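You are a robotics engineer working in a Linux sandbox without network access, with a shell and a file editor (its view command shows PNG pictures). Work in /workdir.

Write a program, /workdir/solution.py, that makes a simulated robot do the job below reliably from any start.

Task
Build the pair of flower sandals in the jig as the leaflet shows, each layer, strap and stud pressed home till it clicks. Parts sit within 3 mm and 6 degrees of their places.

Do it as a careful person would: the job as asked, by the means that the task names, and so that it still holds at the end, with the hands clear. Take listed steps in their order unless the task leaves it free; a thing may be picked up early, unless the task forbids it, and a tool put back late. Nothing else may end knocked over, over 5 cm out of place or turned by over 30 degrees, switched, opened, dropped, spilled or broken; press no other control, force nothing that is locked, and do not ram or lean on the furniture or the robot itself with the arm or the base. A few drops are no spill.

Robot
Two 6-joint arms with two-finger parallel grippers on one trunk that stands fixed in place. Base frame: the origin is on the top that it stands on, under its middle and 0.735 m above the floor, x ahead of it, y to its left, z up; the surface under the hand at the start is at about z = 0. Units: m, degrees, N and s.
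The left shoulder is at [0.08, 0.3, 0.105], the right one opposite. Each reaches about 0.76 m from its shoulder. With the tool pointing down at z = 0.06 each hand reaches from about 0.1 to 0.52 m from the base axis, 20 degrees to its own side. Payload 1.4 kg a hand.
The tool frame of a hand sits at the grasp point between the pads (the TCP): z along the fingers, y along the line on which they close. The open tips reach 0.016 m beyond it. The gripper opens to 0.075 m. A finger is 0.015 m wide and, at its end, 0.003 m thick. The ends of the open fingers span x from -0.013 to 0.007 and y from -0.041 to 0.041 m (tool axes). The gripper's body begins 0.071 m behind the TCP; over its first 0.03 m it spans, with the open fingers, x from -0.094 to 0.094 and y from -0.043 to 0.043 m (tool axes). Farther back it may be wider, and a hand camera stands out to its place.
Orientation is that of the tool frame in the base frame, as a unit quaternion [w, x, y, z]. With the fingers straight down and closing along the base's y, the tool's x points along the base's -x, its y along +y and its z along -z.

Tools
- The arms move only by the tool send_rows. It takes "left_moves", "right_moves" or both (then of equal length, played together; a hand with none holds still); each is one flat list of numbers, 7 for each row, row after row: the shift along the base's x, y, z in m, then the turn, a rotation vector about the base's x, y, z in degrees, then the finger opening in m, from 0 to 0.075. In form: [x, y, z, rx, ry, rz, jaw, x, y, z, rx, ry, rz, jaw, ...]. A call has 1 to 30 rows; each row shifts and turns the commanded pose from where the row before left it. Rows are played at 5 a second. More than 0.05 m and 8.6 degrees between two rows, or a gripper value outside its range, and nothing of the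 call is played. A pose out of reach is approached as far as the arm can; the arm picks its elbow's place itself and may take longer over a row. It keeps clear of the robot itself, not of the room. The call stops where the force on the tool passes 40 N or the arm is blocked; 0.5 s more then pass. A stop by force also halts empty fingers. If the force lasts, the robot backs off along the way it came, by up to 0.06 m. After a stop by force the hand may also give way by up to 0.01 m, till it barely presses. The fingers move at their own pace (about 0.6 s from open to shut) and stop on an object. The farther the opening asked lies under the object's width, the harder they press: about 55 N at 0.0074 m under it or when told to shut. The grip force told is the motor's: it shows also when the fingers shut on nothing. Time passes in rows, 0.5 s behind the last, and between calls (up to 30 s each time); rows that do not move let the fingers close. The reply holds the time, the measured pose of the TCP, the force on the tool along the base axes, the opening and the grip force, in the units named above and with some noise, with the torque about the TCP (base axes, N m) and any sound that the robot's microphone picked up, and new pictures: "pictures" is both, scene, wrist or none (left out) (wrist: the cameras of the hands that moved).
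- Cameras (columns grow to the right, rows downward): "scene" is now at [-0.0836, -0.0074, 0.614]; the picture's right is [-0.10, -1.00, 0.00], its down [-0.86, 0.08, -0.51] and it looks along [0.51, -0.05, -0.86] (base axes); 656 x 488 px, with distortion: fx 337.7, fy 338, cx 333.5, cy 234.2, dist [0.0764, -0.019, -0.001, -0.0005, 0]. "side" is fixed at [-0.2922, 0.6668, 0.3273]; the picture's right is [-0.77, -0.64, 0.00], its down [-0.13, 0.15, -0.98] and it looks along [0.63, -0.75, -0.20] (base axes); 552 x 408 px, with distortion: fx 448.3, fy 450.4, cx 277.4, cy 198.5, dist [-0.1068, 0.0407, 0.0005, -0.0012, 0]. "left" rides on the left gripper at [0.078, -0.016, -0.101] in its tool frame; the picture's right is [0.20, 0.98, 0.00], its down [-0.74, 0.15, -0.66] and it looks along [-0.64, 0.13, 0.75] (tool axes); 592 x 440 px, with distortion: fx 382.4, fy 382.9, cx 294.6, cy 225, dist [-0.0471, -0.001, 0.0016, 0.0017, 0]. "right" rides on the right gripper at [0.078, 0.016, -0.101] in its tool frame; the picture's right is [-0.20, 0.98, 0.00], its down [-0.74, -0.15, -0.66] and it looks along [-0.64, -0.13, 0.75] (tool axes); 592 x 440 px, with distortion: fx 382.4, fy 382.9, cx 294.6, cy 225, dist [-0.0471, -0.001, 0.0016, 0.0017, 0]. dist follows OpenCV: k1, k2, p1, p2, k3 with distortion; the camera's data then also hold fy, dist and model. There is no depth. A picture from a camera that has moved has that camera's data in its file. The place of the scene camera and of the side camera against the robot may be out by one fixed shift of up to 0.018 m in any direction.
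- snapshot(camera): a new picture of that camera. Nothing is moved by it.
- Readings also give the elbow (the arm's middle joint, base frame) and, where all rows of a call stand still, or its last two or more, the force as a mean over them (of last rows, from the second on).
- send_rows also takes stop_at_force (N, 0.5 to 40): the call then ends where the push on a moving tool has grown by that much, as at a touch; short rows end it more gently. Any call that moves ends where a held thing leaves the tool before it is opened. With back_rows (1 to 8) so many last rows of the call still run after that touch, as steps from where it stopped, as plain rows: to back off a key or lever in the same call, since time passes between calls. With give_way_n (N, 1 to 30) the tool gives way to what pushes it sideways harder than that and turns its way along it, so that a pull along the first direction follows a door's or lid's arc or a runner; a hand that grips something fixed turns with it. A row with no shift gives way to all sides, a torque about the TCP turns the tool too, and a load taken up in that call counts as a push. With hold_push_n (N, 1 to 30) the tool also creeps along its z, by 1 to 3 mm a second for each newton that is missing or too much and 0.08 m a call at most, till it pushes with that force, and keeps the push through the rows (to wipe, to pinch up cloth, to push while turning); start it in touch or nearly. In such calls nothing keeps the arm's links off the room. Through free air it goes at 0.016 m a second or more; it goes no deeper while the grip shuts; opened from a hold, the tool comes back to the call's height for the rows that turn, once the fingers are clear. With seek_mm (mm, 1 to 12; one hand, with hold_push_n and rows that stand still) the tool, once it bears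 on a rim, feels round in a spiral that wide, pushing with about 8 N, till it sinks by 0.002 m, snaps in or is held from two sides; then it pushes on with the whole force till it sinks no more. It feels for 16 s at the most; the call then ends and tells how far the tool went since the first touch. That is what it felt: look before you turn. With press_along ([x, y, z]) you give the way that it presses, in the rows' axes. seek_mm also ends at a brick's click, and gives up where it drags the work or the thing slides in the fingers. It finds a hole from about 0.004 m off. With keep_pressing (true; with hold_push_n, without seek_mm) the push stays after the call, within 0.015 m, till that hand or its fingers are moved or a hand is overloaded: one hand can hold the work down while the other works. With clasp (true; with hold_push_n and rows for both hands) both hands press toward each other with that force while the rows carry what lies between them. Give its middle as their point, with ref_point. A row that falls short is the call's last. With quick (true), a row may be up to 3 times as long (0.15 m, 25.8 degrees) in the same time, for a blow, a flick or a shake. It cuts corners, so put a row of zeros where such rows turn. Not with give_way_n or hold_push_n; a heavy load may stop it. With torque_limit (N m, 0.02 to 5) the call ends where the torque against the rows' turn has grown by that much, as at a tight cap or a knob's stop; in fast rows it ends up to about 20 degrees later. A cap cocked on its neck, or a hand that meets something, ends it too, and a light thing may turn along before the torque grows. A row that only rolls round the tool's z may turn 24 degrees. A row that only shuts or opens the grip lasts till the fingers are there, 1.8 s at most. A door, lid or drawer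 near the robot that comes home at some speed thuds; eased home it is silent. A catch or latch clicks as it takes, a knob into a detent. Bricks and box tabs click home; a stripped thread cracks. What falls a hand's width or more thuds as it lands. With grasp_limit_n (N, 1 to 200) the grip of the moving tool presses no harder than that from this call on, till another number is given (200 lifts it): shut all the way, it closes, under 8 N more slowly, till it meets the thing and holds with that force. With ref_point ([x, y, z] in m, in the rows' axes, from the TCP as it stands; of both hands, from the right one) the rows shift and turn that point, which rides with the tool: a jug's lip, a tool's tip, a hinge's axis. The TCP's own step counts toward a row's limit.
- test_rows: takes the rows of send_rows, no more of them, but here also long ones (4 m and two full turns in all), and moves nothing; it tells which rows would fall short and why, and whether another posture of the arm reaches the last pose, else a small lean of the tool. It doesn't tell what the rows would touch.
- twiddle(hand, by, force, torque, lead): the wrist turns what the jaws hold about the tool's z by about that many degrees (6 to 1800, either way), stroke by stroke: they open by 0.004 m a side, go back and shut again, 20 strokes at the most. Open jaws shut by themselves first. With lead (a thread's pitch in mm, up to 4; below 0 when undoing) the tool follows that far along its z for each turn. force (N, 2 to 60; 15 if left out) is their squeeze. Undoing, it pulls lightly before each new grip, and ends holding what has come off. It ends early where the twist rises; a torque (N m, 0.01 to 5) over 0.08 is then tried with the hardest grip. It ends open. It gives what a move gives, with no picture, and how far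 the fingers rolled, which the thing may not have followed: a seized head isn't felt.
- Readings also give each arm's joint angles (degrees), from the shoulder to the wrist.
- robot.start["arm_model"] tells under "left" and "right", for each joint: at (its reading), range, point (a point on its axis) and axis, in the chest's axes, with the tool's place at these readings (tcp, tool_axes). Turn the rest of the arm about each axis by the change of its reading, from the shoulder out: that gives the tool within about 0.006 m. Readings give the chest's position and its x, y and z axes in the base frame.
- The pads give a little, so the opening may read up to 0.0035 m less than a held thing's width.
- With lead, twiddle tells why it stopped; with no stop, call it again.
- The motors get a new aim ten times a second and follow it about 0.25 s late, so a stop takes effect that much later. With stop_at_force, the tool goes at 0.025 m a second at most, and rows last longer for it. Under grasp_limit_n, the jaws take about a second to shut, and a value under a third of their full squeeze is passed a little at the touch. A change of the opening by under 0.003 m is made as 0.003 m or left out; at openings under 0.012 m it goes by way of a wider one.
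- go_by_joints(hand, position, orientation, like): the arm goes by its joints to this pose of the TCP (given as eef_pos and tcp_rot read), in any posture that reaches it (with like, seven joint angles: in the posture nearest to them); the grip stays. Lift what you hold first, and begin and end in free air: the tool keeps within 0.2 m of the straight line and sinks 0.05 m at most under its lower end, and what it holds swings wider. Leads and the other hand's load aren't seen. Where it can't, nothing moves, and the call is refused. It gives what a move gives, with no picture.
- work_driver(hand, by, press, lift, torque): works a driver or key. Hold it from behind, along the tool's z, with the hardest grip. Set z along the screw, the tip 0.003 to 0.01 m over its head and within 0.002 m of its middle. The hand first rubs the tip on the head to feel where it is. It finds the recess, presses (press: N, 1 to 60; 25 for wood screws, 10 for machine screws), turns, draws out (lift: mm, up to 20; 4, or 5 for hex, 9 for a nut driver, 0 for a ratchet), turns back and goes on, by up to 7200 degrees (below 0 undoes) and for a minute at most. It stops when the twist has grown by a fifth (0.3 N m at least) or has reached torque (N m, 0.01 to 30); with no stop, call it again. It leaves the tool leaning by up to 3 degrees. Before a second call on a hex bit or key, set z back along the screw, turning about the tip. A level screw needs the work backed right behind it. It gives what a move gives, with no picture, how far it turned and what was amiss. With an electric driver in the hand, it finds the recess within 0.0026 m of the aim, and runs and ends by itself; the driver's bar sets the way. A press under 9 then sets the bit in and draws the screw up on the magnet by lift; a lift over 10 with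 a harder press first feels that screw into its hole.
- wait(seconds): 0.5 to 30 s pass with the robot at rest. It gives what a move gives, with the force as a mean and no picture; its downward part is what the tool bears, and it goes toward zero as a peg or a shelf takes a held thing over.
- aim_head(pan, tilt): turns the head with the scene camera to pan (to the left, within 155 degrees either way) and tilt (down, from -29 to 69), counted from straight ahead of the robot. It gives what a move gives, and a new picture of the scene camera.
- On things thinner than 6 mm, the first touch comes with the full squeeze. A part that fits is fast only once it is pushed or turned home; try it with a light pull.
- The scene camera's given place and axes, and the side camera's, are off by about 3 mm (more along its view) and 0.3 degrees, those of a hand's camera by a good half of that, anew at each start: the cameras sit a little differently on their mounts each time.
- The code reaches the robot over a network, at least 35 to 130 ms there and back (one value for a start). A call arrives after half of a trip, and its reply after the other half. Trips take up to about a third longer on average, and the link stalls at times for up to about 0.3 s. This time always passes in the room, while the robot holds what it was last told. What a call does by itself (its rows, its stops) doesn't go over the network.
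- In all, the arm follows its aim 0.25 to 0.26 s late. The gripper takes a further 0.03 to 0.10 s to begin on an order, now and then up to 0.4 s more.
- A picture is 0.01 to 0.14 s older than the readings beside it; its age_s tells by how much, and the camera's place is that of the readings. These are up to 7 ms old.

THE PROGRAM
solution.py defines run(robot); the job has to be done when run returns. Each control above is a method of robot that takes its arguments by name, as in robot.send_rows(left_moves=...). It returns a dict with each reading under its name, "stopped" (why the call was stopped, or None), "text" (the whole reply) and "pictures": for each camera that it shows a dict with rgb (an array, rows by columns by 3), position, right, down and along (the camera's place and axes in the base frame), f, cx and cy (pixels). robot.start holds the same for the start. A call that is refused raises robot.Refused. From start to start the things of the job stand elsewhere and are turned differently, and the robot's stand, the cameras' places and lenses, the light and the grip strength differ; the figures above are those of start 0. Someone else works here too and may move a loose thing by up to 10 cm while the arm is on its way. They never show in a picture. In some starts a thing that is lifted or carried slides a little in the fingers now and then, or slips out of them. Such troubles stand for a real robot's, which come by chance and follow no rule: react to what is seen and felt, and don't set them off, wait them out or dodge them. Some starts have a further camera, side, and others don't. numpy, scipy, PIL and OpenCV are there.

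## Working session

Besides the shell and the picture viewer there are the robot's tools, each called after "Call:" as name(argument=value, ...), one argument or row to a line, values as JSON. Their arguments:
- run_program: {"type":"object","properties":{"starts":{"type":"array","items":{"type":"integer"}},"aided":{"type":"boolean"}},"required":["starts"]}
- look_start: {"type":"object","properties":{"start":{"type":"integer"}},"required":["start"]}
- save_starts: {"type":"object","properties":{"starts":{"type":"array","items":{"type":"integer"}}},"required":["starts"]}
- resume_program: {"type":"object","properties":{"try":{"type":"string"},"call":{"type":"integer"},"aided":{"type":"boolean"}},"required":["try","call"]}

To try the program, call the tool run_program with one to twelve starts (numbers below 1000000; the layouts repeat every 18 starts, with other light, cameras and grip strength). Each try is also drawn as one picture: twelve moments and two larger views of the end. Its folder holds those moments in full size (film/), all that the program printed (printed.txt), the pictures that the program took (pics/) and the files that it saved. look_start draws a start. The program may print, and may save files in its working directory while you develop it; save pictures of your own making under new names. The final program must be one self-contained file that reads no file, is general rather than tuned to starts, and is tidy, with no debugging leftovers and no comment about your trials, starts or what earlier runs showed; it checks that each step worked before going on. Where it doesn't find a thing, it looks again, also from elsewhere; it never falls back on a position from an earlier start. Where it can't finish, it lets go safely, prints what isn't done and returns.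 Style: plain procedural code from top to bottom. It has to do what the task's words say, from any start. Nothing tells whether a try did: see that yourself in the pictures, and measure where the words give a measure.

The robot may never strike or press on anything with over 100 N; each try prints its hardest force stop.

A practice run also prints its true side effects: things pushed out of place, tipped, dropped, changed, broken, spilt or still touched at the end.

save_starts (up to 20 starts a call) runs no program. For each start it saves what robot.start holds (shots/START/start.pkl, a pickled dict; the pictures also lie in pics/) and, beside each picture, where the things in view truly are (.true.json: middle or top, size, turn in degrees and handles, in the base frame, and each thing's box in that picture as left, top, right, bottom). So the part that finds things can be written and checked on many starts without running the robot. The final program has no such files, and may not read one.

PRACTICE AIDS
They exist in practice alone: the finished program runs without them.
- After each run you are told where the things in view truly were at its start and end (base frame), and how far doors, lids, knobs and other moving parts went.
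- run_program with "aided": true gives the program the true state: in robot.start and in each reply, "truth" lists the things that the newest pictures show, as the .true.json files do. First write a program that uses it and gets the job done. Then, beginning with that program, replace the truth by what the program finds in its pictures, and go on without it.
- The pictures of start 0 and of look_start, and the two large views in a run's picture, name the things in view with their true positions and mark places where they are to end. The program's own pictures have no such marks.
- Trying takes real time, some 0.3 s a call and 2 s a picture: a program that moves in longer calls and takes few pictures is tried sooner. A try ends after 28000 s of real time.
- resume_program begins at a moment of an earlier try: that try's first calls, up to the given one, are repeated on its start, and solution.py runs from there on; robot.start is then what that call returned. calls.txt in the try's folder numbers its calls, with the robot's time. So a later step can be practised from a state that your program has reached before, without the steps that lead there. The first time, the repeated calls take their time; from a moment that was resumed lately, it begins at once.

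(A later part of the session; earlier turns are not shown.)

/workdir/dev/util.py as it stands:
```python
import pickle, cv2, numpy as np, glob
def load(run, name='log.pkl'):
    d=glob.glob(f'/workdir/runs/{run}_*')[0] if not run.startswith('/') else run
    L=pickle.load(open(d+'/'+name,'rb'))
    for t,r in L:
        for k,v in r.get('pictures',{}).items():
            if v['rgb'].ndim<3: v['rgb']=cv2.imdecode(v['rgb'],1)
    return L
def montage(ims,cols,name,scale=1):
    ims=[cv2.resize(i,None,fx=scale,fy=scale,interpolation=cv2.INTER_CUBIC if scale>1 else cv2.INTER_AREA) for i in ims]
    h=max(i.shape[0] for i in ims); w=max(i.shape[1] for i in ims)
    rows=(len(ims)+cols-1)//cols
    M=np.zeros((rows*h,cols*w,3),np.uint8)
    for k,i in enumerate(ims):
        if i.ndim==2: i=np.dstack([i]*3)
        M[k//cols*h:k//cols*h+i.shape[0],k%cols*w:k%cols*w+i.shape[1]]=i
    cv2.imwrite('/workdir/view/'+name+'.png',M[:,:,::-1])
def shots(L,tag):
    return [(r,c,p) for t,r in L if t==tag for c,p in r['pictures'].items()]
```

```bash
cd /workdir/dev && cat src/e_plan.py
```

```text
# ---------------------------------------------------------------- planning grasps and regrasps

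def grasp(site, tilt, width, price, use, lean=0.):
    """Fingertips at a site's origin, closing along its y. A tilt below 0 lowers the camera.

    A lean lowers one finger; the part turns square to the fingers as they shut. 'seat' grasps can seat
    the part, 'move' grasps turn it over or round, and 'rescue' grasps get it out of awkward places.
    """
    approach, grip = (site @ turn('y', tilt) @ turn('x', angle) @ DOWN @ shift(*-TIP) for angle in (lean, 0))
    return approach, grip, width, price + abs(lean) / 8, use


def sole_grasps(kind, side):
    for (x, y, wider), tilt, yaw in product(((-15, 3, 0), (-40, 0.9, 1), (29, 0.3, 15)), (0, -15, -30, 14, 28), (0, 180)):
        z = (3 if kind == 'midsole' else 1.5) + 5.4 * abs(np.sin(np.radians(tilt)))
        yield grasp(shift(x, y * side, z) @ turn('z', yaw), tilt, KINDS[kind]['width'] + wider,
                    abs(tilt) / 25 + 1.5 * (wider > 0), 'seat')


def strap_grasps(kind, side):
    """Across both feet or, while it lies on its edge, by its wall."""
    (outer, inner, width, _), span = STRAPS[kind], KINDS[kind]['width']
    lying, points = resting(kind, side)[0], shape(kind, side)['skin']
    for end in turn('z', np.array([0, 180])):
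        for x, z, tilt, price in ((0, 3.5, 0, 0), (0, 4, -12, 1), (0, 4, 12, 1), (3, 1, 41, 0), (-3, 1, -54, 0.3),
                                  (1, 1.5, 68, 0.2), (-1, 1.5, -68, 0.2), (0, 2, 90, 0), (0, 2, -90, 0)):
            yield grasp(end @ shift(x, 0, z), tilt, span, price, 'seat' if abs(tilt) < 20 else 'move')
        for tilt in (52, 112, 130, -112, -130):
            yield grasp(end @ shift(2 * np.sign(tilt), 0, 2), tilt, span, 0.5, 'rescue')
    a, b = np.add(outer, inner) / 2
    for angle in np.radians((25, 50, 130, 155) if kind == 'toe strap' else (15, 165)):
        y, z = a * np.cos(angle), b * np.sin(angle)
        wall = (shift(width / 2 - 9 + STAGGER * side * (2 * angle / np.pi - 1), y, z)
                @ turn('x', np.degrees(np.arctan2(z / b ** 2, y / a ** 2))) @ turn('y', 90))
        for yaw, tilt, lean in product((0, 180), (0, -20, -38), (0, 12, -12, 24, -24)):
            found = [grasp(end @ wall @ turn('z', yaw), tilt, 4, 1.5 - tilt / 40, 'rescue', lean)
                     for end in turn('z', np.array([0, 180]))]
            if carry(lying @ found[0][0] @ inv(found[0][1]), points)[:, 2].min() > -2.5:
                yield from found


def small_grasps(kind):
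    z, yaws = {'cushion': (7.3, range(0, 360, 15)), 'flower': (1.2, range(18, 360, 36)), 'stud': (2, range(0, 360, 15))}[kind]
    for tilt, yaw, lean in product((0, -15, -30, -42, -49, 15, 30), yaws, (0,) if kind == 'flower' else (0, 10, -10)):
        lifted = z + (5.4 * abs(np.sin(np.radians(tilt))) + abs(lean) / 5 if kind != 'cushion' else 0)
        usual = tilt in (0, -15) and not lean and (kind == 'flower' or yaw % 30 == 0)
        yield grasp(shift(z=lifted) @ turn('z', yaw), tilt, KINDS[kind]['width'], abs(tilt) / 12 + abs(lean) / 8,
                    'seat' if usual else 'rescue', lean)
    if kind in ROUND:
        for yaw, tilt in ((0, -52), (0, -62), (0, -74), (0, -95), (0, -125), (0, -145),
                          (180, 38), (180, 50), (180, 62), (180, 95), (180, 125), (180, 140)):
            yield grasp(shift(z=6.3) @ turn('z', yaw) @ turn('y', tilt) @ shift(z=-3), 0, KINDS[kind]['width'], 1, 'move')


@lru_cache(None)
def grasps(kind, side):
    found = sole_grasps(kind, side) if kind in SOLES else strap_grasps(kind, side) if kind in STRAPS else small_grasps(kind)
    return tuple(map(np.array, zip(*found)))


def parent(part):
    carrier = KINDS[part['kind']]['on']
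    return next(thing for thing in [S['jig']] + S['parts']
                if thing['kind'] == carrier and (carrier == 'jig' or thing['side'] == part['side']))


def seat_pose(part):
    (x, y, z), below = KINDS[part['kind']]['seat'], parent(part)
    return (below['pose'] if below['home'] else seat_pose(below)) @ shift(x, y * part['side'], z)


def effort(hand, poses, opening, maps, slack=0.):
    """A price for having the tool at each of the poses and just back from it; infinite where it can't be.

    It rises near joint limits, in tight places, where the camera's sight is barred, and after mishaps there.
    """
    if poses.size > 16 * 12000:
        return np.concatenate([effort(hand, half, opening, maps, slack) for half in np.array_split(poses, 2)])
    flat, opening = poses.reshape(-1, 4, 4), np.broadcast_to(opening, poses.shape[:-2]).ravel()
    (q, margin), (q_back, margin_back) = joints_for(hand, flat), joints_for(hand, backed(flat, BACK))
    margin = np.minimum(margin, margin_back + 2)
    price = np.full(len(flat), np.inf)
    ok = np.flatnonzero(margin > 4 - 2 * slack)
    for at, least in ((q, 0.5 - slack), (q_back, 6 - 2 * slack)):
        if len(ok):
            ok = ok[room(hand, at[ok], opening[ok], maps, close=True) > least]
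    if len(ok):
        crowded = above(maps['wide'], carry(flat[ok], np.concatenate(gripper_points(hand, opening[ok]), -2))) < -1
        sight = np.linspace(TIP, S['mount'][hand][:3, 3], 16)[2:]
        blind = above(maps['tips'], carry(flat[ok], sight)) < 0
        price[ok] = np.maximum(22 - margin[ok], 0) / 14 + 0.5 * crowded + 3 * blind
        for mishap in S['mishaps']:
            price[ok] += 2 * np.exp(-(((flat[ok] - mishap) * (1.3, 1.3, 1.3, 1 / 70)) ** 2).sum((1, 2)))
    return price.reshape(poses.shape[:-2])


def releases(part):
    """Ways to put a part down, as the pose to let go of it in and the one that it comes to rest in."""
    if part['kind'] in STRAPS:
        lying, standing = resting(part['kind'], part['side'])
        return ([(shift(z=0.8) @ rest, rest) for rest in (lying, lying @ turn('z', 180))]
                + [(shift(z=1.6) @ standing @ turn('y', lean), standing) for lean in (-4, 4)])
    ways = [(shift(z=0.8), np.eye(4))]
    if part['kind'] in ROUND and part['pose'][2, 2] < 0.7:
        ways += [(grounded(part, turn('y', tilt), 2), np.eye(4)) for tilt in (14, 26)]
        ways.append((grounded(part, turn('y', 95), 1), grounded(part, turn('y', 95))))
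    return ways


def free_spots(part, maps):
    """Random places on the table for the part: the poses to let go of it in, and those it comes to rest in."""
    rng, ways = np.random.default_rng(len(S['mishaps'])), np.array(releases(part))
    count = 400 * len(ways)
    place = shift(rng.uniform(S['base'][0, 3] + 130, 200, 12 * count), rng.uniform(-400, 360, 12 * count))
    poses = (place @ turn('z', rng.uniform(0, 360, len(place))))[:, None] @ rng.choice(ways, len(place))
    points = carry(poses[:, 0], shape(part['kind'], part['side'])['skin'][::13])
    points += 6 * unit(points - points.mean(1, keepdims=True))
    return poses[height_at(maps['tight'], points).max(1) == 0][:count].swapaxes(0, 1)


def plan(part, spare=15, cramped=False):
    """The cheapest way from where the part is to its seat, with regrasps on the table if need be.

    The fingers open by the spare beyond the part's width; if cramped, the first grasp keeps less clear
    of things. Gives that grasp and the price of going on from each place where it could end, or None.
    """
    maps, (approaches, grips, widths, prices, uses) = chart(part), grasps(part['kind'], part['side'])
    first_maps = dict(maps, tight=maps['tips']) if cramped else maps
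    openings, turns = np.minimum(widths + spare, 75), KINDS[part['kind']]['turns']
    seats = seat_pose(part) @ turn('z', np.arange(turns) * 360 / turns)
    release, rest = free_spots(part, maps)
    release, rest = np.concatenate([seats, release]), np.concatenate([seats, rest])
    ways, first, put, take = [], [], [], []
    for hand in S['hands']:
        here = effort(hand, part['pose'] @ approaches, openings, first_maps) + prices
        chosen = np.union1d(np.flatnonzero(uses != 'rescue'), [i for i in np.argsort(here)[:6] if here[i] < np.inf])
        chosen = chosen.astype(int)
        ways += [(hand, i) for i in chosen]
        first.append(here[chosen])
        put.append(effort(hand, release[:, None] @ grips[chosen], openings[chosen], maps))
        put[-1][:turns, uses[chosen] != 'seat'] = np.inf
        take.append(effort(hand, rest[turns:, None] @ approaches[chosen], openings[chosen], maps) + prices[chosen])
    first, put, take = np.hstack(first), np.hstack(put), np.hstack(take)
    to_go = np.r_[np.zeros(turns), np.full(len(release) - turns, np.inf)]
    for _ in range(5):
        onward = (put + to_go[:, None]).min(0)
        to_go[turns:] = 4 + (take + onward).min(1)
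    if (first + onward).min() == np.inf:
        return None
    hand, i = ways[np.argmin(first + onward)]
    return dict(part=part, hand=hand, approach=approaches[i], grip=grips[i], width=widths[i],
                opening=round(openings[i]), seating=uses[i] == 'seat', maps=first_maps, release=release, rest=rest,
                to_go=to_go, troubles=0)


def next_move(part):
    """A plan for the part or, where it can't be had, one that takes a neighbour out of its way."""
    way = plan(part) or plan(part, 8)
    neighbours = [thing for thing in known() if thing is not part and not thing['home']]
    for thing in sorted(neighbours, key=lambda one: apart(skin(one)[::5], skin(part)[::5])):
        if not way and apart(skin(thing)[::5], skin(part)[::5]) < 60:
            way = plan(thing) or plan(thing, 8)
            if way:
                near = norm(way['rest'][:, :2, 3] - part['pose'][:2, 3], axis=1) < 150
                way.update(seating=False, to_go=way['to_go'] + 20 * near)
    way = way or plan(part, 12, cramped=True) or plan(part, 7, cramped=True)
    if not way:
        raise Trouble(f"no grasp of the {part['name']} leads to its seat")
    return way
```

```bash
cd /workdir/dev && cat src/f_do.py
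```

```text
# ---------------------------------------------------------------- handling parts

def borne_out(view, thing, found):
    """Whether a fit is good enough, by its edges alone or together with the colour."""
    return found['quality'] > 0.75 or (found['quality'] > 0.45 and colour_share([view], thing) > 0.25)


def locate(hand, part, sway):
    """Where a loose part seems to be to this hand. Raises Trouble if it is no longer there."""
    view = look(hand)
    found = sighting(view, part, sway)
    seeming = found['motion'] @ part['pose']
    if not borne_out(view, dict(part, pose=seeming), found):
        part.update(lost=True, misses=part['misses'] + 1)
        raise Trouble(f"the {part['name']} is not where it was")
    part['pose'] = slid(part['pose'], seeming) if part['level'] else seeming
    return seeming


def held_thing(view, pose):
    """The held part at a pose in the tool's frame, as a view's gripper has it. Foam is squeezed narrower."""
    held = S['held']
    squeeze = (gape(held['hand']) + 1) / held['width']
    squeeze = squeeze if held['part']['kind'] == 'midsole' and squeeze < 0.88 else 1
    return dict(held['part'], pose=view['pose'] @ inv(S['mount'][held['hand']]) @ np.diag([1, squeeze, 1, 1]) @ pose)


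def sense_grip(view):
    """Measure how the part sits between the fingers, looking farther if it has slid."""
    held = S['held']
    gripper = view['pose'] @ inv(S['mount'][held['hand']])
    thing, pivot = held_thing(view, held['expected']), gripper @ shift(*TIP)
    # A stud is too small to show its depth or its lean.
    telling = (1, 0.5, 0.05, 0.1, 0.05, 0.1) if thing['kind'] == 'stud' else 1
    sigmas = np.multiply((1.5, 0.6, 1, 1.2, 2.5, 2), telling)
    found = fit([view], [thing], pivot, spread(sigmas))
    if found['quality'] < 0.75 or norm(found['twist'] / sigmas) > 3.5:
        wide = fit([view], [thing], pivot, spread(np.multiply((5, 1, 4, 3, 9, 4), telling)), count=2500)
        if wide['quality'] > found['quality'] + 0.05:
            held['expected'] = inv(gripper) @ wide['motion'] @ gripper @ held['expected']
            found = dict(wide, motion=np.eye(4))
    held['pose'] = inv(gripper) @ found['motion'] @ gripper @ held['expected']
    return found['quality']


def take_hold(way):
    """Home in on a part and shut the fingers on it. Gives the tool's pose that was aimed at."""
    part, hand, grip = way['part'], way['hand'], way['approach']
    seeming = part['pose']
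    set_fingers(hand, way['opening'])
    travel(hand, joints_for(hand, backed(seeming @ grip, BACK))[0])
    for gap, sway in ((BACK, 5), (14, 2)):
        go(hand, backed(seeming @ grip, gap), 4)
        seeming = locate(hand, part, sway)
        if not np.isfinite(effort(hand, part['pose'] @ grip, way['opening'], way['maps'], 1.5)):
            raise Trouble(f"the {part['name']} needs another grasp")
    go(hand, backed(seeming @ grip, 3), 1.5, 2)
    go(hand, seeming @ grip, 0.8)
    set_fingers(hand, 0, grasp_limit_n=40)
    width, wanted = gape(hand), way['width']
    least = wanted * {'midsole': 0.5, 'tread': 0.8}.get(part['kind'], 1) - 4
    if not max(least, 1.5) < width < wanted + 4.5:
        raise Trouble(f"the fingers missed the {part['name']}")
    S['held'] = dict(way, gripped=width, pose=inv(way['grip']), expected=inv(way['grip']))
    return seeming @ way['grip']


def pick(way):
    take_hold(way)
    go(way['hand'], shift(z=32) @ tool(way['hand']), tries=1)
    sense_grip(look(way['hand']))


def let_go(hand):
    opening, S['held'] = S['held']['opening'], None
    set_fingers(hand, opening)
    go(hand, backed(tool(hand), BACK), 6, 2)


def put_down(release, rest):
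    held = S['held']
    hand = held['hand']
    travel(hand, joints_for(hand, shift(z=30) @ release @ inv(held['pose']))[0])
    go(hand, shift(z=8) @ release @ inv(held['pose']), 3)
    sense_grip(look(hand))
    go(hand, release @ inv(held['pose']), 1, 2)
    if offset(release @ inv(held['pose']), tool(hand))[2] > (2.2 if held['part']['kind'] in STRAPS else 4.5) and held['troubles'] < 2:
        raise Trouble(f"something is in the way of the {held['part']['name']}")
    held['part'].update(pose=rest, level=True, lost=held['part']['fallen'])
    let_go(hand)


def sandal(side):
    return [part for part in S['parts'] if part['home'] and part['side'] == side]


def follow_sandal(view, side, others):
    """A sandal has some play between the jig's pins: keep track of it."""
    parts = sandal(side)
    if parts:
        found = fit([view], parts, origin(parts[0]['pose']), spread((0.5, 0.5, 0.2, 0.1, 0.1, 0.4)), [S['jig'], *others])
        if found['quality'] > 0.55 and found['seen'] > 40:
            motion = slid(parts[0]['pose'], found['motion'] @ parts[0]['pose']) @ inv(parts[0]['pose'])
            for part in parts:
                part['pose'] = motion @ part['pose']


def aim_at_seat(way_round, teach=True):
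    """Look at the held part and its seat. Gives the tool's pose, as the arm reckons it, that seats the part."""
    held = S['held']
    hand, part = held['hand'], held['part']
    view = look(hand)
    if sense_grip(view) < 0.35:
        raise Trouble(f"the {part['name']} sits askew in the fingers")
    load = [held_thing(view, held['pose'])]
    if not anchor(view, load, teach):
        raise Trouble('the jig cannot be made out')
    follow_sandal(view, part['side'], load)
    drift = tool(hand) @ S['mount'][hand] @ inv(view['pose'])
    return drift @ seat_pose(part) @ way_round @ inv(held['pose'])


def push(hand, force, **options):
    command(hand, STILL.repeat(6, 0), strict=False, hold_push_n=force, press_along=[0, 0, -1], **options)


def engaged(goal):
    """Whether the held part has sunk well into its seat; the goal is the tool's pose when it is home."""
    held = S['held']
    return S['clicked'] or tool(held['hand'])[2, 3] - goal[2, 3] < 0.45 * KINDS[held['part']['kind']]['entry']


def insert(way_round):
    """Line the held part up over its seat, lower it in and press it home."""
    hand, part = S['held']['hand'], S['held']['part']
    entry, click = KINDS[part['kind']]['entry'], KINDS[part['kind']]['click']
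    goal = seat_pose(part) @ way_round @ inv(S['held']['pose'])
    travel(hand, joints_for(hand, shift(z=entry + 24) @ goal)[0])
    go(hand, shift(z=entry + 14) @ goal, 3)
    for attempt in range(5):
        for _ in range(4):
            goal = aim_at_seat(way_round)
            if norm(offset(tool(hand), shift(z=entry + 3) @ goal) * (1, 1, 0.3, 0.3, 0.3, 0.5)) < 1:
                break
            go(hand, shift(z=entry + 3) @ goal, 0.7)
        for gap in entry + np.array([1.5, 0.3, -1, -2.5]):
            go(hand, shift(z=gap) @ goal, tries=1)
        push(hand, 5)
        if not engaged(goal) and (attempt or part['kind'] == 'midsole'):
            push(hand, 8, seek_mm=2.5)
        if engaged(goal):
            for force in (10, 16, 22, 27) if click else () if part['kind'] == 'flower' else (12,):
                if not S['clicked']:
                    push(hand, force)
            if S['clicked'] or not click or engaged(aim_at_seat(way_round, teach=False)):
                return
        go(hand, shift(z=entry + 4) @ goal, 1.5)
    go(hand, shift(z=entry + 25) @ goal)
    S['held']['seating'] = False
    raise Trouble(f"the {part['name']} does not go in")


def press_with_fingertips(hand, part):
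    """Press on the top of a part that has not clicked in the grip."""
    touch = part['pose'] @ shift(z=KINDS[part['kind']]['top'])
    pose = tool(hand)
    pose[:3, 3] = touch[:3, 3] - pose[:3, :3] @ TIP
    go(hand, shift(z=12) @ pose)
    set_fingers(hand, 0)
    view = look(hand)
    if anchor(view, [part]):
        pose = tool(hand) @ S['mount'][hand] @ inv(view['pose']) @ pose
    go(hand, shift(z=2) @ pose, 0.8)
    for force in (5, 12, 18, 24, 29):
        if not S['clicked']:
            push(hand, force)
    go(hand, shift(z=25) @ pose, 3)


def inspect(hand, part):
    """Measure a part that has been let go on its seat. Tells whether it sits there."""
    view = look(hand)
    anchor(view, [part])
    follow_sandal(view, part['side'], [part])
    found = fit([view], [part], origin(part['pose']), spread((1.5, 1.5, 1.5, 1.5, 1.5, 3)), landmarks())
    seeming = found['motion'] @ part['pose']
    x, y, z, roll, pitch, yaw = offset(part['pose'], seeming)
    lean = 1.8 if part['kind'] in SOLES else 5
    there = borne_out(view, dict(part, pose=seeming), found)
    sits = there and np.hypot(x, y) < 2.7 and z < 2 and np.hypot(roll, pitch) < lean and abs(yaw) < 4.5
    if sits:
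        part.update(pose=slid(part['pose'], seeming), level=True)
    elif not S['clicked']:
        part.update(pose=seeming, level=False, fallen=True, lost=not there or part['kind'] == 'stud')
    return sits


def seat(way_round):
    hand, part = S['held']['hand'], S['held']['part']
    kind = KINDS[part['kind']]
    S['clicked'] = False
    insert(way_round)
    part['pose'] = seat_pose(part) @ way_round
    let_go(hand)
    sits = inspect(hand, part)
    if sits and kind['click'] and not S['clicked']:
        press_with_fingertips(hand, part)
    part['home'] = S['clicked'] if kind['click'] else sits
    if not part['home']:
        if sits and part['kind'] in STRAPS:
            # A strap looks the same from both ends, but clicks only one way round.
            part['pose'] = part['pose'] @ turn('z', 180)
        raise Trouble(f"the {part['name']} " + ('does not click' if sits else 'does not sit right'))


def deliver():
    """Take the held part to its seat or, if this grip won't do for that, to the best spot for a regrasp."""
    held = S['held']
    part, turns = held['part'], KINDS[held['part']['kind']]['turns']
    poses = held['release'] @ inv(held['pose'])
    price = effort(held['hand'], poses, held['opening'], chart(part), 1.5) + np.minimum(held['to_go'], 50)
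    price += 0.001 * norm(poses[:, :3, 3] - tool(held['hand'])[:3, 3], axis=1)
    if not held['seating']:
        price[:turns] = np.inf
    best = np.argmin(price)
    if not np.isfinite(price[best]):
        put_down(shift(z=1) @ part['pose'], part['pose'])
    elif best < turns:
        seat(turn('z', best * 360 / turns))
    else:
        put_down(held['release'][best], held['rest'][best])


def back_off():
    """After trouble: open an empty hand, and lift it clear."""
    hand = S['working']
    try:
        if not S['held']:
            set_fingers(hand, max(S['opening'][hand], min(75, round(gape(hand)) + 14)))
        if room(hand, joints(hand), gape(hand), chart()) < 25:
            go(hand, backed(tool(hand), 25), 6, 2, strict=False)
    except Trouble as trouble:
        print(trouble)


def persist(step, *arguments):
    """Take a step, and after trouble take it again."""
    for _ in range(8):
        try:
            return step(*arguments)
        except Trouble as trouble:
            print(trouble)
            S['mishaps'].append(tool(S['working']))
            back_off()
            if S['held']:
                S['held']['troubles'] += 1
                S['held']['seating'] &= S['held']['troubles'] < 2
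    raise Trouble('giving up')


def fit_part(part):
    for _ in range(7):
        if not S['held']:
            if part['lost']:
                search(part)
            pick(next_move(part))
        deliver()
        if part['home']:
            return
    raise Trouble(f"the {part['name']} gets no nearer to its seat")


def nudge(part, motion):
    """Move a part that is home by a small motion."""
    way = plan(part) or plan(part, 8)
    if not way:
        raise Trouble(f"the {part['name']} cannot be reached")
    go(way['hand'], motion @ take_hold(way), 0.6, 4)
    let_go(way['hand'])


def true_up(side):
    """Measure a finished sandal. Centre it between the pins and turn its flower back, if the work has moved them."""
    parts = {part['kind']: part for part in sandal(side)}
    for _ in range(5):
        if S['held']:
            let_go(S['held']['hand'])
        for part in parts.values():
            part.update(pose=seat_pose(part), lost=False)
        pivot, places = parts['footbed']['pose'], np.array([part['pose'][:3, 3] for part in parts.values()])
        views = views_round(pivot[:3, 3], 230, known()[1:])
        whole = fit(views, sandal(side), pivot, spread((2, 2, 0.5, 0.3, 0.3, 2)), [S['jig'], *sandal(-side)], 1000)
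        motion = slid(pivot, whole['motion'] @ pivot) @ inv(pivot)
        for part in parts.values():
            part['pose'] = motion @ part['pose']
        flower, axis = parts['flower'], origin(parts['flower']['pose'])
        others = [thing for thing in known() if thing is not flower]
        petals = fit(views, [flower], axis, spread((0.8, 0.8, 0.5, 0.5, 0.5, 18)), others, 1000)
        flower['pose'] = flower['pose'] @ turn('z', petals['twist'][5])
        yaw = (untwist(flower['pose'])[5] + 36) % 72 - 36
        if whole['quality'] > 0.4 and norm(carry(motion, places) - places, axis=1).max() > 1.7:
            nudge(parts['footbed'], inv(motion))
        elif petals['quality'] > 0.5 and abs(yaw) > 4:
            nudge(flower, axis @ turn('z', -yaw) @ inv(axis))
        else:
            return


# ---------------------------------------------------------------- the job

def set_up(robot):
    S.update(robot=robot, now=dict(robot.start), rng=np.random.default_rng(0), base=shift(-300, 160),
             errors={hand: ERROR_MEAN.copy() for hand in SIDES}, lessons={hand: [] for hand in SIDES},
             opening={hand: 75 for hand in SIDES}, jig=dict(kind='jig', side=1, pose=np.eye(4), home=True), stands=[],
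             held=None, clicked=False, mishaps=[], working='left', surveyed=False)
    S['error covariance'] = {hand: spread(ERROR_SPREAD) for hand in SIDES}
    S['parts'] = [dict(kind=kind, side=side, name=f'{name} {kind}', pose=None, lost=True, fallen=False,
                       home=False, level=True, misses=0)
                  for kind in KINDS for name, side in SIDES.items()]
    S['mount'] = {hand: find_mount(hand, [robot.start['pictures'][hand]]) for hand in SIDES}
    S['blank'] = {hand: hand_view(hand, robot.start['pictures'][hand]) for hand in SIDES}


def raise_arms():
    for hand in SIDES:
        poses = links(np.linspace(joints(hand), PARKED, 24))[-1]
        command(hand, np.vstack([offset(a, b) for a, b in zip(poses, poses[1:])] + [STILL]))


def take_stock():
    """Calibrate both arms at the jig and find the parts."""
    views = {hand: calibrate(hand) for hand in SIDES}
    S['hands'] = [hand for hand in SIDES if len(views[hand]) > 3]
    if not S['hands']:
        raise Trouble('the hand cameras cannot make out the jig')
    views = [view for hand in S['hands'] for view in views[hand]] + survey(table_points())
    S['surveyed'] = True
    for view in views:
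        refresh(view)
    identify(views, SOLES)
    learn_from_soles(views)
    identify(views, KINDS)
    if any(part['lost'] for part in S['parts']):
        identify(survey(table_points()), KINDS)


def stand_down():
    """Put down what is still held, and take the hands away."""
    if S['held']:
        S['held']['seating'] = False
        deliver()
    travel(S['working'], PARKED)


def run(robot):
    set_up(robot)
    try:
        raise_arms()
        find_jig()
        S['bench'] = bench_heights()
        persist(take_stock)
        for part in S['parts']:
            persist(fit_part, part)
        for side in SIDES.values():
            persist(true_up, side)
    except Trouble as trouble:
        print(trouble)
    try:
        if 'bench' in S:
            persist(stand_down)
    except Trouble as trouble:
        print(trouble)
    undone = [part['name'] for part in S['parts'] if not part['home']]
    print('Not done: ' + ', '.join(undone) if undone else 'Both sandals are built.')
```

```bash
cd /workdir/dev && cat tail.py lab.py tr.sh ed.py q7.py; ls ../runs ../runs/* | head -60
```

```text
# ================= development only
import pickle, time, traceback, os
np.set_printoptions(precision=1, suppress=True, linewidth=220)
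REC = dict(n=0, depth=0, snaps=0, on=True, trace=None, replies=None, states=None, t0=time.time())
OPT = dict()
#OPTS


def note(*words):
    line = f"{REC['n']:4d} {S['now']['clock'] if 'now' in S else 0:6.1f} " + '  ' * REC['depth'] + ' '.join(str(w) for w in words)
    if REC['trace']:
        REC['trace'].write(line + '\n'); REC['trace'].flush()
    else:
        print(line)


class Spy:
    def __init__(self, robot):
        self.r, self.start, self.Refused = robot, robot.start, robot.Refused

    def __getattr__(self, name):
        def call(**kw):
            reply = getattr(self.r, name)(**kw)
            REC['n'] += 1
            if REC['replies']:
                slim = dict(reply, pictures={c: {k: v for k, v in p.items() if k != 'rgb'} for c, p in reply.get('pictures', {}).items()})
                pickle.dump((REC['n'], name, kw, slim), REC['replies']); REC['replies'].flush()
            if reply.get('stopped') or reply.get('heard') or 'out of reach' in reply['text']:
                note('!!', reply.get('stopped'), reply.get('heard'), 'OOR' * ('out of reach' in reply['text']))
            return reply
        return call


def brief(x):
    if isinstance(x, dict):
        if 'name' in x: return x['name']
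        if 'quality' in x: return f"q={x['quality']:.2f} n={x['seen']} {x['twist']}"
        if 'grip' in x: return f"{x['part']['name']} {x['hand']} grip {untwist(x['grip'] @ DOWN)} seating {x['seating']}"
        if 'rgb' in x: return 'view'
        return 'dict'
    if isinstance(x, np.ndarray):
        return str(untwist(x)) if x.shape == (4, 4) else str(x) if x.size <= 6 else f'array{x.shape}'
    if isinstance(x, (list, tuple)): return f'[{len(x)}]'
    if isinstance(x, float): return f'{x:.2f}'
    return getattr(x, '__name__', str(x))


def snapshot(name, args):
    if REC['states']:
        state = {k: v for k, v in S.items() if k not in ('robot', 'bench', 'blank')}
        if state.get('held'): state['held'] = {k: v for k, v in state['held'].items() if k != 'maps'}
        args = tuple({k: v for k, v in a.items() if k != 'maps'} if isinstance(a, dict) and 'maps' in a else a for a in args)
        state['now'] = {k: v for k, v in S['now'].items() if k != 'pictures'}
        REC['index'].append((REC['n'], name, REC['states'].tell()))
        pickle.dump((state, args), REC['states']); REC['states'].flush()
        pickle.dump(REC['index'], open('index.pkl', 'wb'))


def traced(name, enter, keep, after=None):
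    inner = globals()[name]

    def outer(*args, **kw):
        if keep: snapshot(name, args)
        if enter: note(name, *[brief(a) for a in args])
        REC['depth'] += enter
        t = time.process_time()
        try:
            result = inner(*args, **kw)
        except Trouble as trouble:
            REC['depth'] -= enter
            if not hasattr(trouble, 'told'): note('TROUBLE', name, trouble)
            trouble.told = 1
            raise
        REC['depth'] -= enter
        t = time.process_time() - t
        if after: after(result, args, t)
        return result
    outer.__name__ = name
    globals()[name] = outer


def truth_of(part):
    at = (inv(S['base']) @ part['pose'])[:3, 3] if part['pose'] is not None else np.zeros(3)
    word = {'tread': 'tread', 'midsole': 'midsole', 'flower': 'strap flower'}.get(part['kind'], part['kind'])
    near = [t for t in S['now'].get('truth') or [] if word in t['name']]
    if near:
        t = min(near, key=lambda t: norm(np.array(t['centre'][:2]) * 1000 - at[:2]))
        return f"truth {np.array(t['centre']) * 1000} yaw {t['yaw']} tilt {t['tilt']} z {t['foot_top_z']} | mine {at}"
    return ''


def after_fit(result, args, t):
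    if REC.get('fits', True): note('fit', args[1][0]['kind'], len(args[1]), brief(result))


def hush(name):
    inner = globals()[name]

    def outer(*args, **kw):
        before, REC['fits'] = REC.get('fits', True), False
        try: return inner(*args, **kw)
        finally: REC['fits'] = before
    globals()[name] = outer


def after_go(result, args, t):
    note('go', offset(tool(args[0]), args[1]), 'z', round(args[1][2, 3], 1), 'F', np.array(S['now'][args[0] + '_ft_force']))


def after_push(result, args, t):
    note('push', args[1], tool(args[0])[:3, 3], 'F', np.array(S['now'][args[0] + '_ft_force']), 'w', round(gape(args[0]), 1))


def after_identify(result, args, t):
    note(f'identify {t:.1f}s')
    for part in S['parts']:
        if not part['home']: note('  ', part['name'], 'LOST' if part['lost'] else untwist(part['pose']))


hush('identify'); hush('learn_from_soles'); hush('make_out')
traced('all_round_fit', 0, 0, lambda r, a, t: note('guess', a[2], f"{r['rating']:.2f}", untwist(r['pose'])))
traced('make_out', 1, 1, lambda r, a, t: note('made out', 'LOST' if a[0]['lost'] else f"{untwist(a[0]['pose'])} tilt {np.degrees(np.arccos(a[0]['pose'][2, 2].clip(-1, 1))):.0f} level {a[0]['level']}", truth_of(a[0]), f'{t:.0f}s'))
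traced('fit', 0, 0, after_fit)
traced('go', 0, 0, after_go)
traced('push', 0, 0, after_push)
traced('identify', 0, 0, after_identify)
traced('set_fingers', 0, 0, lambda r, a, t: a[1] == 75 or note('fingers', a[1], '->', round(gape(a[0]), 1), S['now'][a[0] + '_finger_force']))
traced('travel', 0, 0, lambda r, a, t: note('travel', a[0], a[1], f'{t:.1f}s'))
traced('find_jig', 1, 1, lambda r, a, t: note('base', S['base'][:3, 3]))
traced('calibrate', 1, 1, lambda r, a, t: note('errors', S['errors'][a[0]]))
traced('learn_from_soles', 0, 0, lambda r, a, t: [note('errors', S['errors'][h], f'{t:.1f}s') for h in SIDES])
traced('plan', 0, 1, lambda r, a, t: note('plan', brief(r), f'{t:.1f}s'))
traced('locate', 0, 1, lambda r, a, t: note('located', brief(r), truth_of(a[1])))
traced('aim_at_seat', 0, 1, lambda r, a, t: note('aim', offset(tool(S['held']['hand']), r), 'slip', untwist(S['held']['grip'] @ S['held']['pose'])))
traced('inspect', 0, 1, lambda r, a, t: note('inspect', r, 'clicked', S['clicked'], truth_of(a[1])))
for _name in ('take_stock', 'survey', 'search', 'fit_part', 'pick', 'put_down', 'seat', 'insert', 'deliver', 'press_with_fingertips', 'back_off', 'stand_down', 'true_up', 'nudge'):
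    traced(_name, 1, 1)
_run = run
_fit_part = fit_part


def fit_part(part):
    if [p is part for p in S['parts']].index(True) < OPT.get('parts', 99): _fit_part(part)


_command = command
_seat = seat
DROP = dict(rng=None, done=set(), travel=False)
_travel = travel


def travel(hand, goal):
    DROP['travel'] = True
    try: _travel(hand, goal)
    finally: DROP['travel'] = False


def seat(way_round):
    if OPT.get('askew') and S['held']['part']['name'] == 'right flower':
        _seat(way_round @ turn('z', 14))
    else:
        _seat(way_round)


def command(hand, rows, strict=True, **options):
    held = S['held']
    if OPT.get('drops') and held and DROP['travel'] and held['part']['name'] not in DROP['done'] and len(rows) > 2:
        rng = DROP['rng'] = DROP['rng'] or np.random.default_rng(int(1e6 * abs(S['base'][0, 3])) % 9999 + OPT.get('seed', 0))
        DROP['done'].add(held['part']['name'])
        if rng.random() < OPT['drops'].get(held['part']['kind'], 0):
            k = rng.integers(1, len(rows) - 1)
            note('DROP', held['part']['name'], k, len(rows))
            flat = np.c_[rows[:, :3] / 1000, rows[:, 3:], np.where(np.arange(len(rows)) < k, 0, held['opening']) / 1000][:k + 2]
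            S['now'].update(S['robot'].send_rows(**{hand + '_moves': flat[-30:].ravel().tolist()}))
            S['opening'][hand] = held['opening']
            held['part'].update(lost=True, fallen=True, pose=tool(hand) @ held['pose'])
            S['held'] = None
            raise Trouble('drop ' + held['part']['name'])
    return _command(hand, rows, strict, **options)


def run(robot):
    REC.update(trace=open('trace.txt', 'w'), replies=open('replies.pkl', 'wb'), states=open('states.pkl', 'wb'), index=[], t0=time.time())
    pickle.dump(robot.start, open('start.pkl', 'wb'))
    try:
        if OPT.get('resume'):
            resume(Spy(robot))
        else:
            _run(Spy(robot))
    except Exception:
        note(traceback.format_exc()); print(traceback.format_exc()[-1500:])
    note('mem', __import__('resource').getrusage(0).ru_maxrss >> 10, 'cpu', time.process_time(), 'wall', time.time() - REC['t0'])
"""Offline tools: import the dev build, restore states, replay calls, draw overlays."""
import sys, pickle, glob, json, importlib.util, cv2, numpy as np
src = open('/workdir/dev/sol.py').read() + open('/workdir/dev/tail.py').read()
open('/tmp/soldev.py', 'w').write(src)
exec(compile(src, '/tmp/soldev.py', 'exec'), globals())
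from util import montage, load

def rundir(run): return sorted(glob.glob(f'/workdir/runs/{int(run):03d}_*'))[0]
def replies(run):
    out = {}
    with open(rundir(run) + '/replies.pkl', 'rb') as f:
        while True:
            try: n, name, kw, r = pickle.load(f)
            except Exception: break
            out[n] = (name, kw, r)
    return out
def picture(run, n, cam, meta):
    return dict(meta, rgb=cv2.imread(picture_files(run)[n, cam])[:, :, ::-1].copy())
@lru_cache(None)
def picture_files(run):
    out, R = {}, replies(run)
    for cam in ('left', 'right', 'scene', 'side'):
        files = sorted(glob.glob(rundir(run) + f'/pics/*_{cam}.png'), key=lambda f: int(os.path.basename(f).split('_')[0]))
        files = [f for f in files if not os.path.basename(f).startswith('000')]
        out.update({(n, cam): f for n, f in zip([n for n in R if cam in R[n][2]['pictures']], files)})
    return out
class Replay:
    class Refused(Exception): pass
    def __init__(self, run, n=0):
        self.run, self.R = run, replies(run); REC['n'] = n
        self.start = pickle.load(open(rundir(run) + '/start.pkl', 'rb'))
    def reply(self, n):
        r = self.R[n][2]
        return dict(r, pictures={c: picture(self.run, n, c, p) for c, p in r['pictures'].items()})
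    def __getattr__(self, name):
        def call(**kw):
            REC['n'] += 1
            if self.R[REC['n']][0] != name or kw.get('pictures') != self.R[REC['n']][1].get('pictures'): raise EOFError(f"replay diverges at {REC['n']}")
            return self.reply(REC['n'])
        return call
def index(run): return pickle.load(open(rundir(run) + '/index.pkl', 'rb'))
def restore(run, n, name=None):
    """State at the last entry of the named function at or before call n."""
    k = [e for e in index(run) if e[0] <= n and name in (None, e[1])][-1]
    with open(rundir(run) + '/states.pkl', 'rb') as f:
        f.seek(k[2]); state, args = pickle.load(f)
    robot = Replay(run, k[0])
    S.clear(); S.update(state, robot=robot)
    now = S['now']; S['now'] = dict(robot.start)
    S['blank'] = {h: hand_view(h, robot.start['pictures'][h]) for h in SIDES} if all(h in robot.start['pictures'] for h in SIDES) else None
    S['now'] = now; S['bench'] = bench_heights()
    return args
def view_at(run, n):
    r = S['robot'].reply(n); S['now'].update(r); (h, p), = r['pictures'].items()
    return hand_view(h, p)
def overlay(view, things, others=(), scale=2, box=None, colour=(0, 255, 0), im=None):
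    if im is None: im = cv2.resize(view['rgb'].clip(0, 255).astype(np.uint8), None, fx=scale, fy=scale, interpolation=cv2.INTER_CUBIC)
    pts = visible_edges(view, things, others, 2)[0]
    for u, v in (pixels(view, pts) + 0.5) * scale - 0.5: cv2.circle(im, (int(round(u)), int(round(v))), 1, colour, -1) if scale > 2 else im.__setitem__((int(round(min(v, im.shape[0]-1))), int(round(min(u, im.shape[1]-1)))), colour)
    if box: im = im[box[1] * scale:box[3] * scale, box[0] * scale:box[2] * scale]
    return im
class Still:
    class Refused(Exception): pass
    def __init__(self, start): self.start = start
    def snapshot(self, camera): return dict(self.start)
    def aim_head(self, **kw): raise EOFError
def shot(n): return pickle.load(open(f'/workdir/shots/{n}/start.pkl', 'rb'))
def rundir(run):
    if isinstance(run,str) and '_' in run: return '/workdir/runs/'+run.replace('_','_start').zfill(9+len(run.split('_')[1]))
    return sorted(glob.glob(f'/workdir/runs/{int(run):03d}_*'))[0]
def all_truth(run):
    T={}
    for t in pickle.load(open(rundir(run)+'/start.pkl','rb')).get('truth',[]): T[t['name'],tuple(t['centre'])]=t
    for n,(name,kw,r) in replies(run).items():
        for t in r.get('truth') or []: T[t['name'],tuple(t['centre'])]=t
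    return list(T.values())
def survey_views(run):
    restore(run,10**6,'survey'); S['hands']=[h for h in SIDES if S['lessons'][h]]
    R=S['robot'].R; views=[view_at(run,n) for n in R if R[n][1].get('pictures')=='wrist']
    return [v for v in views if v['hand'] in S['hands']]
def crop(v,things,s=4,w=60,h=50,others=()):
    u=pixels(v,skin(things[0])).mean(0).astype(int); x0,y0=int(np.clip(u[0]-w,0,592-2*w)),int(np.clip(u[1]-h,0,440-2*h))
    return overlay(v,things,others,scale=s,box=(x0,y0,x0+2*w,y0+2*h))
def truths(run,n,word):
    return [(np.round(np.array(t['centre'])*1000).astype(int).tolist(),t['yaw'],t['tilt']) for t in Replay(run).R[n][2].get('truth') or [] if word in t['name']]
def show(run,n,s=4,w=60,h=50):
    """Overlay of what the function that took picture n made of it."""
    names=[e for e in index(run) if e[0]==n-1 and e[1] in('locate','inspect','aim_at_seat')]
    if not names:
        restore(run,n,'deliver'); v=view_at(run,n); sense_grip(v); return crop(v,[held_thing(v,S['held']['pose'])],s,w,h)
    name=names[-1][1]; a=restore(run,n-1,name); v=view_at(run,n)
    if name=='aim_at_seat':
        sense_grip(v); th=held_thing(v,S['held']['pose']); im=crop(v,[th],s,w,h); return im
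    part=a[1]
    if name=='locate': f=sighting(v,part,5)
    else:
        anchor(v,[part],False); f=fit([v],[part],origin(part['pose']),spread((1.5,1.5,1.5,1.5,1.5,3)),landmarks())
    return crop(v,[dict(part,pose=f['motion']@part['pose'])],s,w,h,[t for t in known() if t is not part])
#!/bin/bash
# tr.sh run_start from to [grep -v pattern]
d=/workdir/runs/$(printf %03d ${1%_*})_start${1#*_}
awk -v a=$2 -v b=$3 '$1>=a && $1<=b' $d/trace.txt | grep -v "${4:-XXX}" | sed -E 's/^ *([0-9]+) +[0-9.]+ +/\1 /; s/ +/ /g; s/\[ /[/g; s/ \]/]/g; s/-0\.([] ])/0\1/g; s/\.([] ])/\1/g' | cut -c1-150
def sub(f,a,b):
    import glob
    f=glob.glob('/workdir/dev/src/'+f+'*')[0] if len(f)==1 else '/workdir/dev/'+f
    s=open(f).read(); assert s.count(a)==1,(f,s.count(a),a); open(f,'w').write(s.replace(a,b))
from lab import *
ims=[]
for a in sys.argv[4:]:
    run,n=a.split(':'); ims.append(show(run,int(n),int(sys.argv[1]),int(sys.argv[2]),int(int(sys.argv[2])*0.8)))
montage(ims,int(sys.argv[3]),'a',1)
../runs:
015_start0
015_start2
016_start1
016_start11
016_start2
016_start3
016_start4
016_start8
017_start10
017_start11
017_start5
017_start6
017_start9
019_start12
019_start13
019_start14
019_start15
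019_start16
019_start17

../runs/015_start0:
calls.txt
film
film.png
index.pkl
pics
printed.txt
replies.pkl
solution.py
start.pkl
states.pkl
trace.txt

../runs/015_start2:
calls.txt
film
film.png
index.pkl
pics
printed.txt
replies.pkl
solution.py
start.pkl
states.pkl
trace.txt

../runs/016_start1:
calls.txt
film
film.png
index.pkl
pics
printed.txt
replies.pkl
solution.py
start.pkl
states.pkl
trace.txt
```

```bash
cd /workdir/dev && cat ../runs/019_start17/printed.txt | head -40; grep -n "fit_part\|TROUBLE\|DROP\|inspect" ../runs/019_start17/trace.txt | cut -c1-200 | head -60
```

```text
the right tread does not sit right
drop right stud
no grasp of the right tread leads to its seat
no grasp of the right tread leads to its seat
no grasp of the right tread leads to its seat
no grasp of the right tread leads to its seat
no grasp of the right tread leads to its seat
no grasp of the right tread leads to its seat
giving up
Not done: right tread, left midsole, right midsole, left cushion, right cushion, left footbed, right footbed, left toe strap, right toe strap, left instep strap, right instep strap, left flower, right flower, left stud, right stud
96:  76  179.9 fit_part left tread
138: 106  249.9       inspect True clicked False truth [305.   5.  21.] yaw -1.0 tilt 0 z [0.014, 0.028] | mine [313.6   1.8  14. ]
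139: 106  249.9 fit_part right tread
210: 154  315.3       inspect False clicked False truth [305. -85.  21.] yaw 0.0 tilt 0 z [0.014, 0.028] | mine [315.4 -87.7  13.2]
211: 154  315.3     TROUBLE seat the right tread does not sit right
214: 156  318.1 fit_part right tread
234: 167  336.1       DROP right stud 15 23
235: 168  340.1       TROUBLE travel drop right stud
238: 169  341.5 fit_part right tread
243: 169  341.5 TROUBLE fit_part no grasp of the right tread leads to its seat
246: 170  345.9 fit_part right tread
251: 170  345.9 TROUBLE fit_part no grasp of the right tread leads to its seat
254: 171  350.1 fit_part right tread
259: 171  350.1 TROUBLE fit_part no grasp of the right tread leads to its seat
261: 172  354.1 fit_part right tread
266: 172  354.1 TROUBLE fit_part no grasp of the right tread leads to its seat
268: 172  354.1 fit_part right tread
273: 172  354.1 TROUBLE fit_part no grasp of the right tread leads to its seat
275: 172  354.1 fit_part right tread
280: 172  354.1 TROUBLE fit_part no grasp of the right tread leads to its seat
```

```bash
cd /workdir/dev && ./tr.sh 19_17 106 170 "go \|travel"; python q7.py 3 150 1 19_17:154
```

```text
106 fit jig 1 q=0.83 n=203 [-0.4 0 -0.2 0.2 0 0.2]
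106 fit tread 1 q=0.81 n=159 [-1.4 -1.2 0.2 -1.1 -0.6 -0.8]
106 inspect True clicked False truth [305 5 21] yaw -1.0 tilt 0 z [0.014, 0.028] | mine [313.6 1.8 14]
106 fit_part right tread
106 plan right tread right grip [-16.5 -3 17 0 0 180] seating True 0.7s
106 pick right tread right grip [-16.5 -3 17 0 0 180] seating True
106 fingers 65 -> 65.3 0.1
109 fit tread 1 q=0.83 n=103 [0 -0.3 0.6 0 -0.1 0.3]
109 located [-71.7 -160.1 0.6 0.1 0 -168.2] truth [233 -199 7] yaw -168.0 tilt 0 z [0.0, 0.014] | mine [243.3 -202.6 0]
111 fit tread 1 q=0.73 n=106 [-0.3 0.5 0.1 -0.1 -0.2 -0.1]
111 located [-72 -159.5 0.1 0.3 -0.1 -168.3] truth [233 -199 7] yaw -168.0 tilt 0 z [0.0, 0.014] | mine [243 -202 0]
116 fingers 0 -> 46.1 38.1
118 fit tread 1 q=0.44 n=79 [0.9 -0.4 1.6 -0.3 -2.5 -1.6]
118 fit tread 1 q=0.62 n=90 [-3 -0.4 6.7 -2.8 -4.4 -1]
118 deliver
118 put_down [-48.5 -194.6 0.8 0 0 -56.1] [-48.5 -194.6 0 0 0 -56.1]
121 fit tread 1 q=0.58 n=93 [-0.2 0 -0.9 -0.4 0.8 0.1]
121 fit tread 1 q=0.57 n=99 [-1.8 -0.2 -1.4 -2.5 2.6 0.7]
124 fingers 65 -> 65.0 0.1
125 plan right tread right grip [-13.5 -3 17 0 0 0] seating True 0.7s
125 pick right tread right grip [-13.5 -3 17 0 0 0] seating True
125 fingers 65 -> 65.0 0.0
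129 fit tread 1 q=0.64 n=166 [0.6 -3.2 0.2 -0.1 0.1 -0.2]
129 located [-48 -197.8 0.2 -0.1 0.1 -56.3] truth [256 -237 7] yaw -56.0 tilt 0 z [0.0, 0.014] | mine [267 -240.3 0]
131 fit tread 1 q=0.72 n=159 [-0.2 0.7 0.7 0.2 -0.1 -0.3]
131 located [-48.2 -197.1 0.7 0.2 0.1 -56.7] truth [256 -237 7] yaw -56.0 tilt 0 z [0.0, 0.014] | mine [266.8 -239.6 0]
134 fingers 0 -> 47.0 36.4
136 fit tread 1 q=0.33 n=121 [-2.2 -0.4 0.8 -0.9 0.3 0.1]
136 fit tread 1 q=0.57 n=116 [-2.9 -1.1 7.6 0 -4.3 0.3]
136 deliver
136 seat [0 0 0 0 0 0]
136 insert [0 0 0 0 0 0]
139 fit tread 1 q=0.58 n=110 [0.5 0.3 1.6 0.8 -1.4 -0.4]
139 fit tread 1 q=0.60 n=111 [0.4 0.4 1.8 1.7 -1.5 -0.4]
139 fit jig 2 q=0.63 n=207 [0.4 0.6 -0.2 0.3 0 -0.1]
139 aim [0.6 -0.6 -19.5 0.9 1.4 -0.4] slip [2.7 -0.8 -7.6 -0.7 -5.7 0.1]
142 fit tread 1 q=0.57 n=111 [0.3 0.4 1.5 0.7 -1.3 -0.4]
142 fit tread 1 q=0.63 n=112 [0.2 0.3 2.3 1.7 -1.7 -0.3]
142 fit jig 2 q=0.54 n=203 [-0.4 1.3 0.3 0.3 -0.1 0]
142 aim [0.6 -1.1 -10 0.9 0 -0.3] slip [3 -0.9 -8.3 -1.6 -5.9 0.1]
145 fit tread 1 q=0.64 n=110 [0 0 0.5 0.5 -0.3 0.1]
145 fit tread 1 q=0.68 n=107 [0.6 -0.1 1.2 0.9 -1.1 0]
145 fit jig 2 q=0.57 n=199 [-0.4 1.4 0.4 0.3 -0.1 0]
145 aim [0 -0.1 -10.3 0.4 0.4 0] slip [3 -1.1 -8.7 -2.1 -6.3 0]
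150 push 5 [-12.2 -48.6 37.8] F [0.5 1.2 3] w 46.7
151 push 12 [-13 -48.8 32.2] F [3.7 1.7 12.7] w 46.7
152 fingers 65 -> 64.6 0.0
154 fit jig 2 q=0.62 n=243 [-0.5 0.8 0.4 0.1 -0.1 0.1]
154 fit tread 1 q=0.71 n=161 [0.4 0.3 -0.8 2.1 -0.7 0.2]
154 inspect False clicked False truth [305 -85 21] yaw 0.0 tilt 0 z [0.014, 0.028] | mine [315.4 -87.7 13.2]
154 TROUBLE seat the right tread does not sit right
154 back_off
156 fit_part right tread
156 plan None 0.6s
156 plan None 0.6s
156 plan right stud right grip [-0.7 1.3 17.5 0 0 120] seating True 0.6s
156 pick right stud right grip [-0.7 1.3 17.5 0 0 120] seating False
157 fingers 28 -> 27.8 0.0
160 fit stud 1 q=0.89 n=44 [0.4 -0.4 0 0 0 1.5]
160 located [36.9 -137.3 0 0 0 1] truth [340 -175 6] yaw -36.0 tilt 0 z [0.0, 0.013] | mine [351.9 -179.8 0]
162 fit stud 1 q=0.89 n=44 [0.1 0.2 0 0 0 -0.2]
162 located [37 -137.1 0 0 0 0.8] truth [340 -175 6] yaw -36.0 tilt 0 z [0.0, 0.013] | mine [352 -179.6 0]
165 fingers 0 -> 12.5 36.7
167 fit stud 1 q=0.93 n=15 [-0.7 0 0 0 0 0]
167 deliver
167 put_down [5 -211.1 0.8 0 0 -141.4] [5 -211.1 0 0 0 -141.4]
167 DROP right stud 15 23
168 back_off
169 fingers 42 -> 42.4 0.0
169 fit_part right tread
169 plan None 0.7s
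169 plan None 0.7s
169 plan None 0.7s
169 plan None 0.7s
169 TROUBLE fit_part no grasp of the right tread leads to its seat
169 back_off
170 fingers 56 -> 56.3 0.1
170 fit_part right tread
170 plan None 0.7s
170 plan None 0.7s
170 plan None 0.7s
170 plan None 0.7s
170 TROUBLE fit_part no grasp of the right tread leads to its seat
170 back_off
 153  315.3 fit jig 2 q=0.62 n=243 [-0.5  0.8  0.4  0.1 -0.1  0.1]
 153  315.3 fit tread 1 q=0.71 n=161 [ 0.4  0.3 -0.8  2.1 -0.7  0.2]
```

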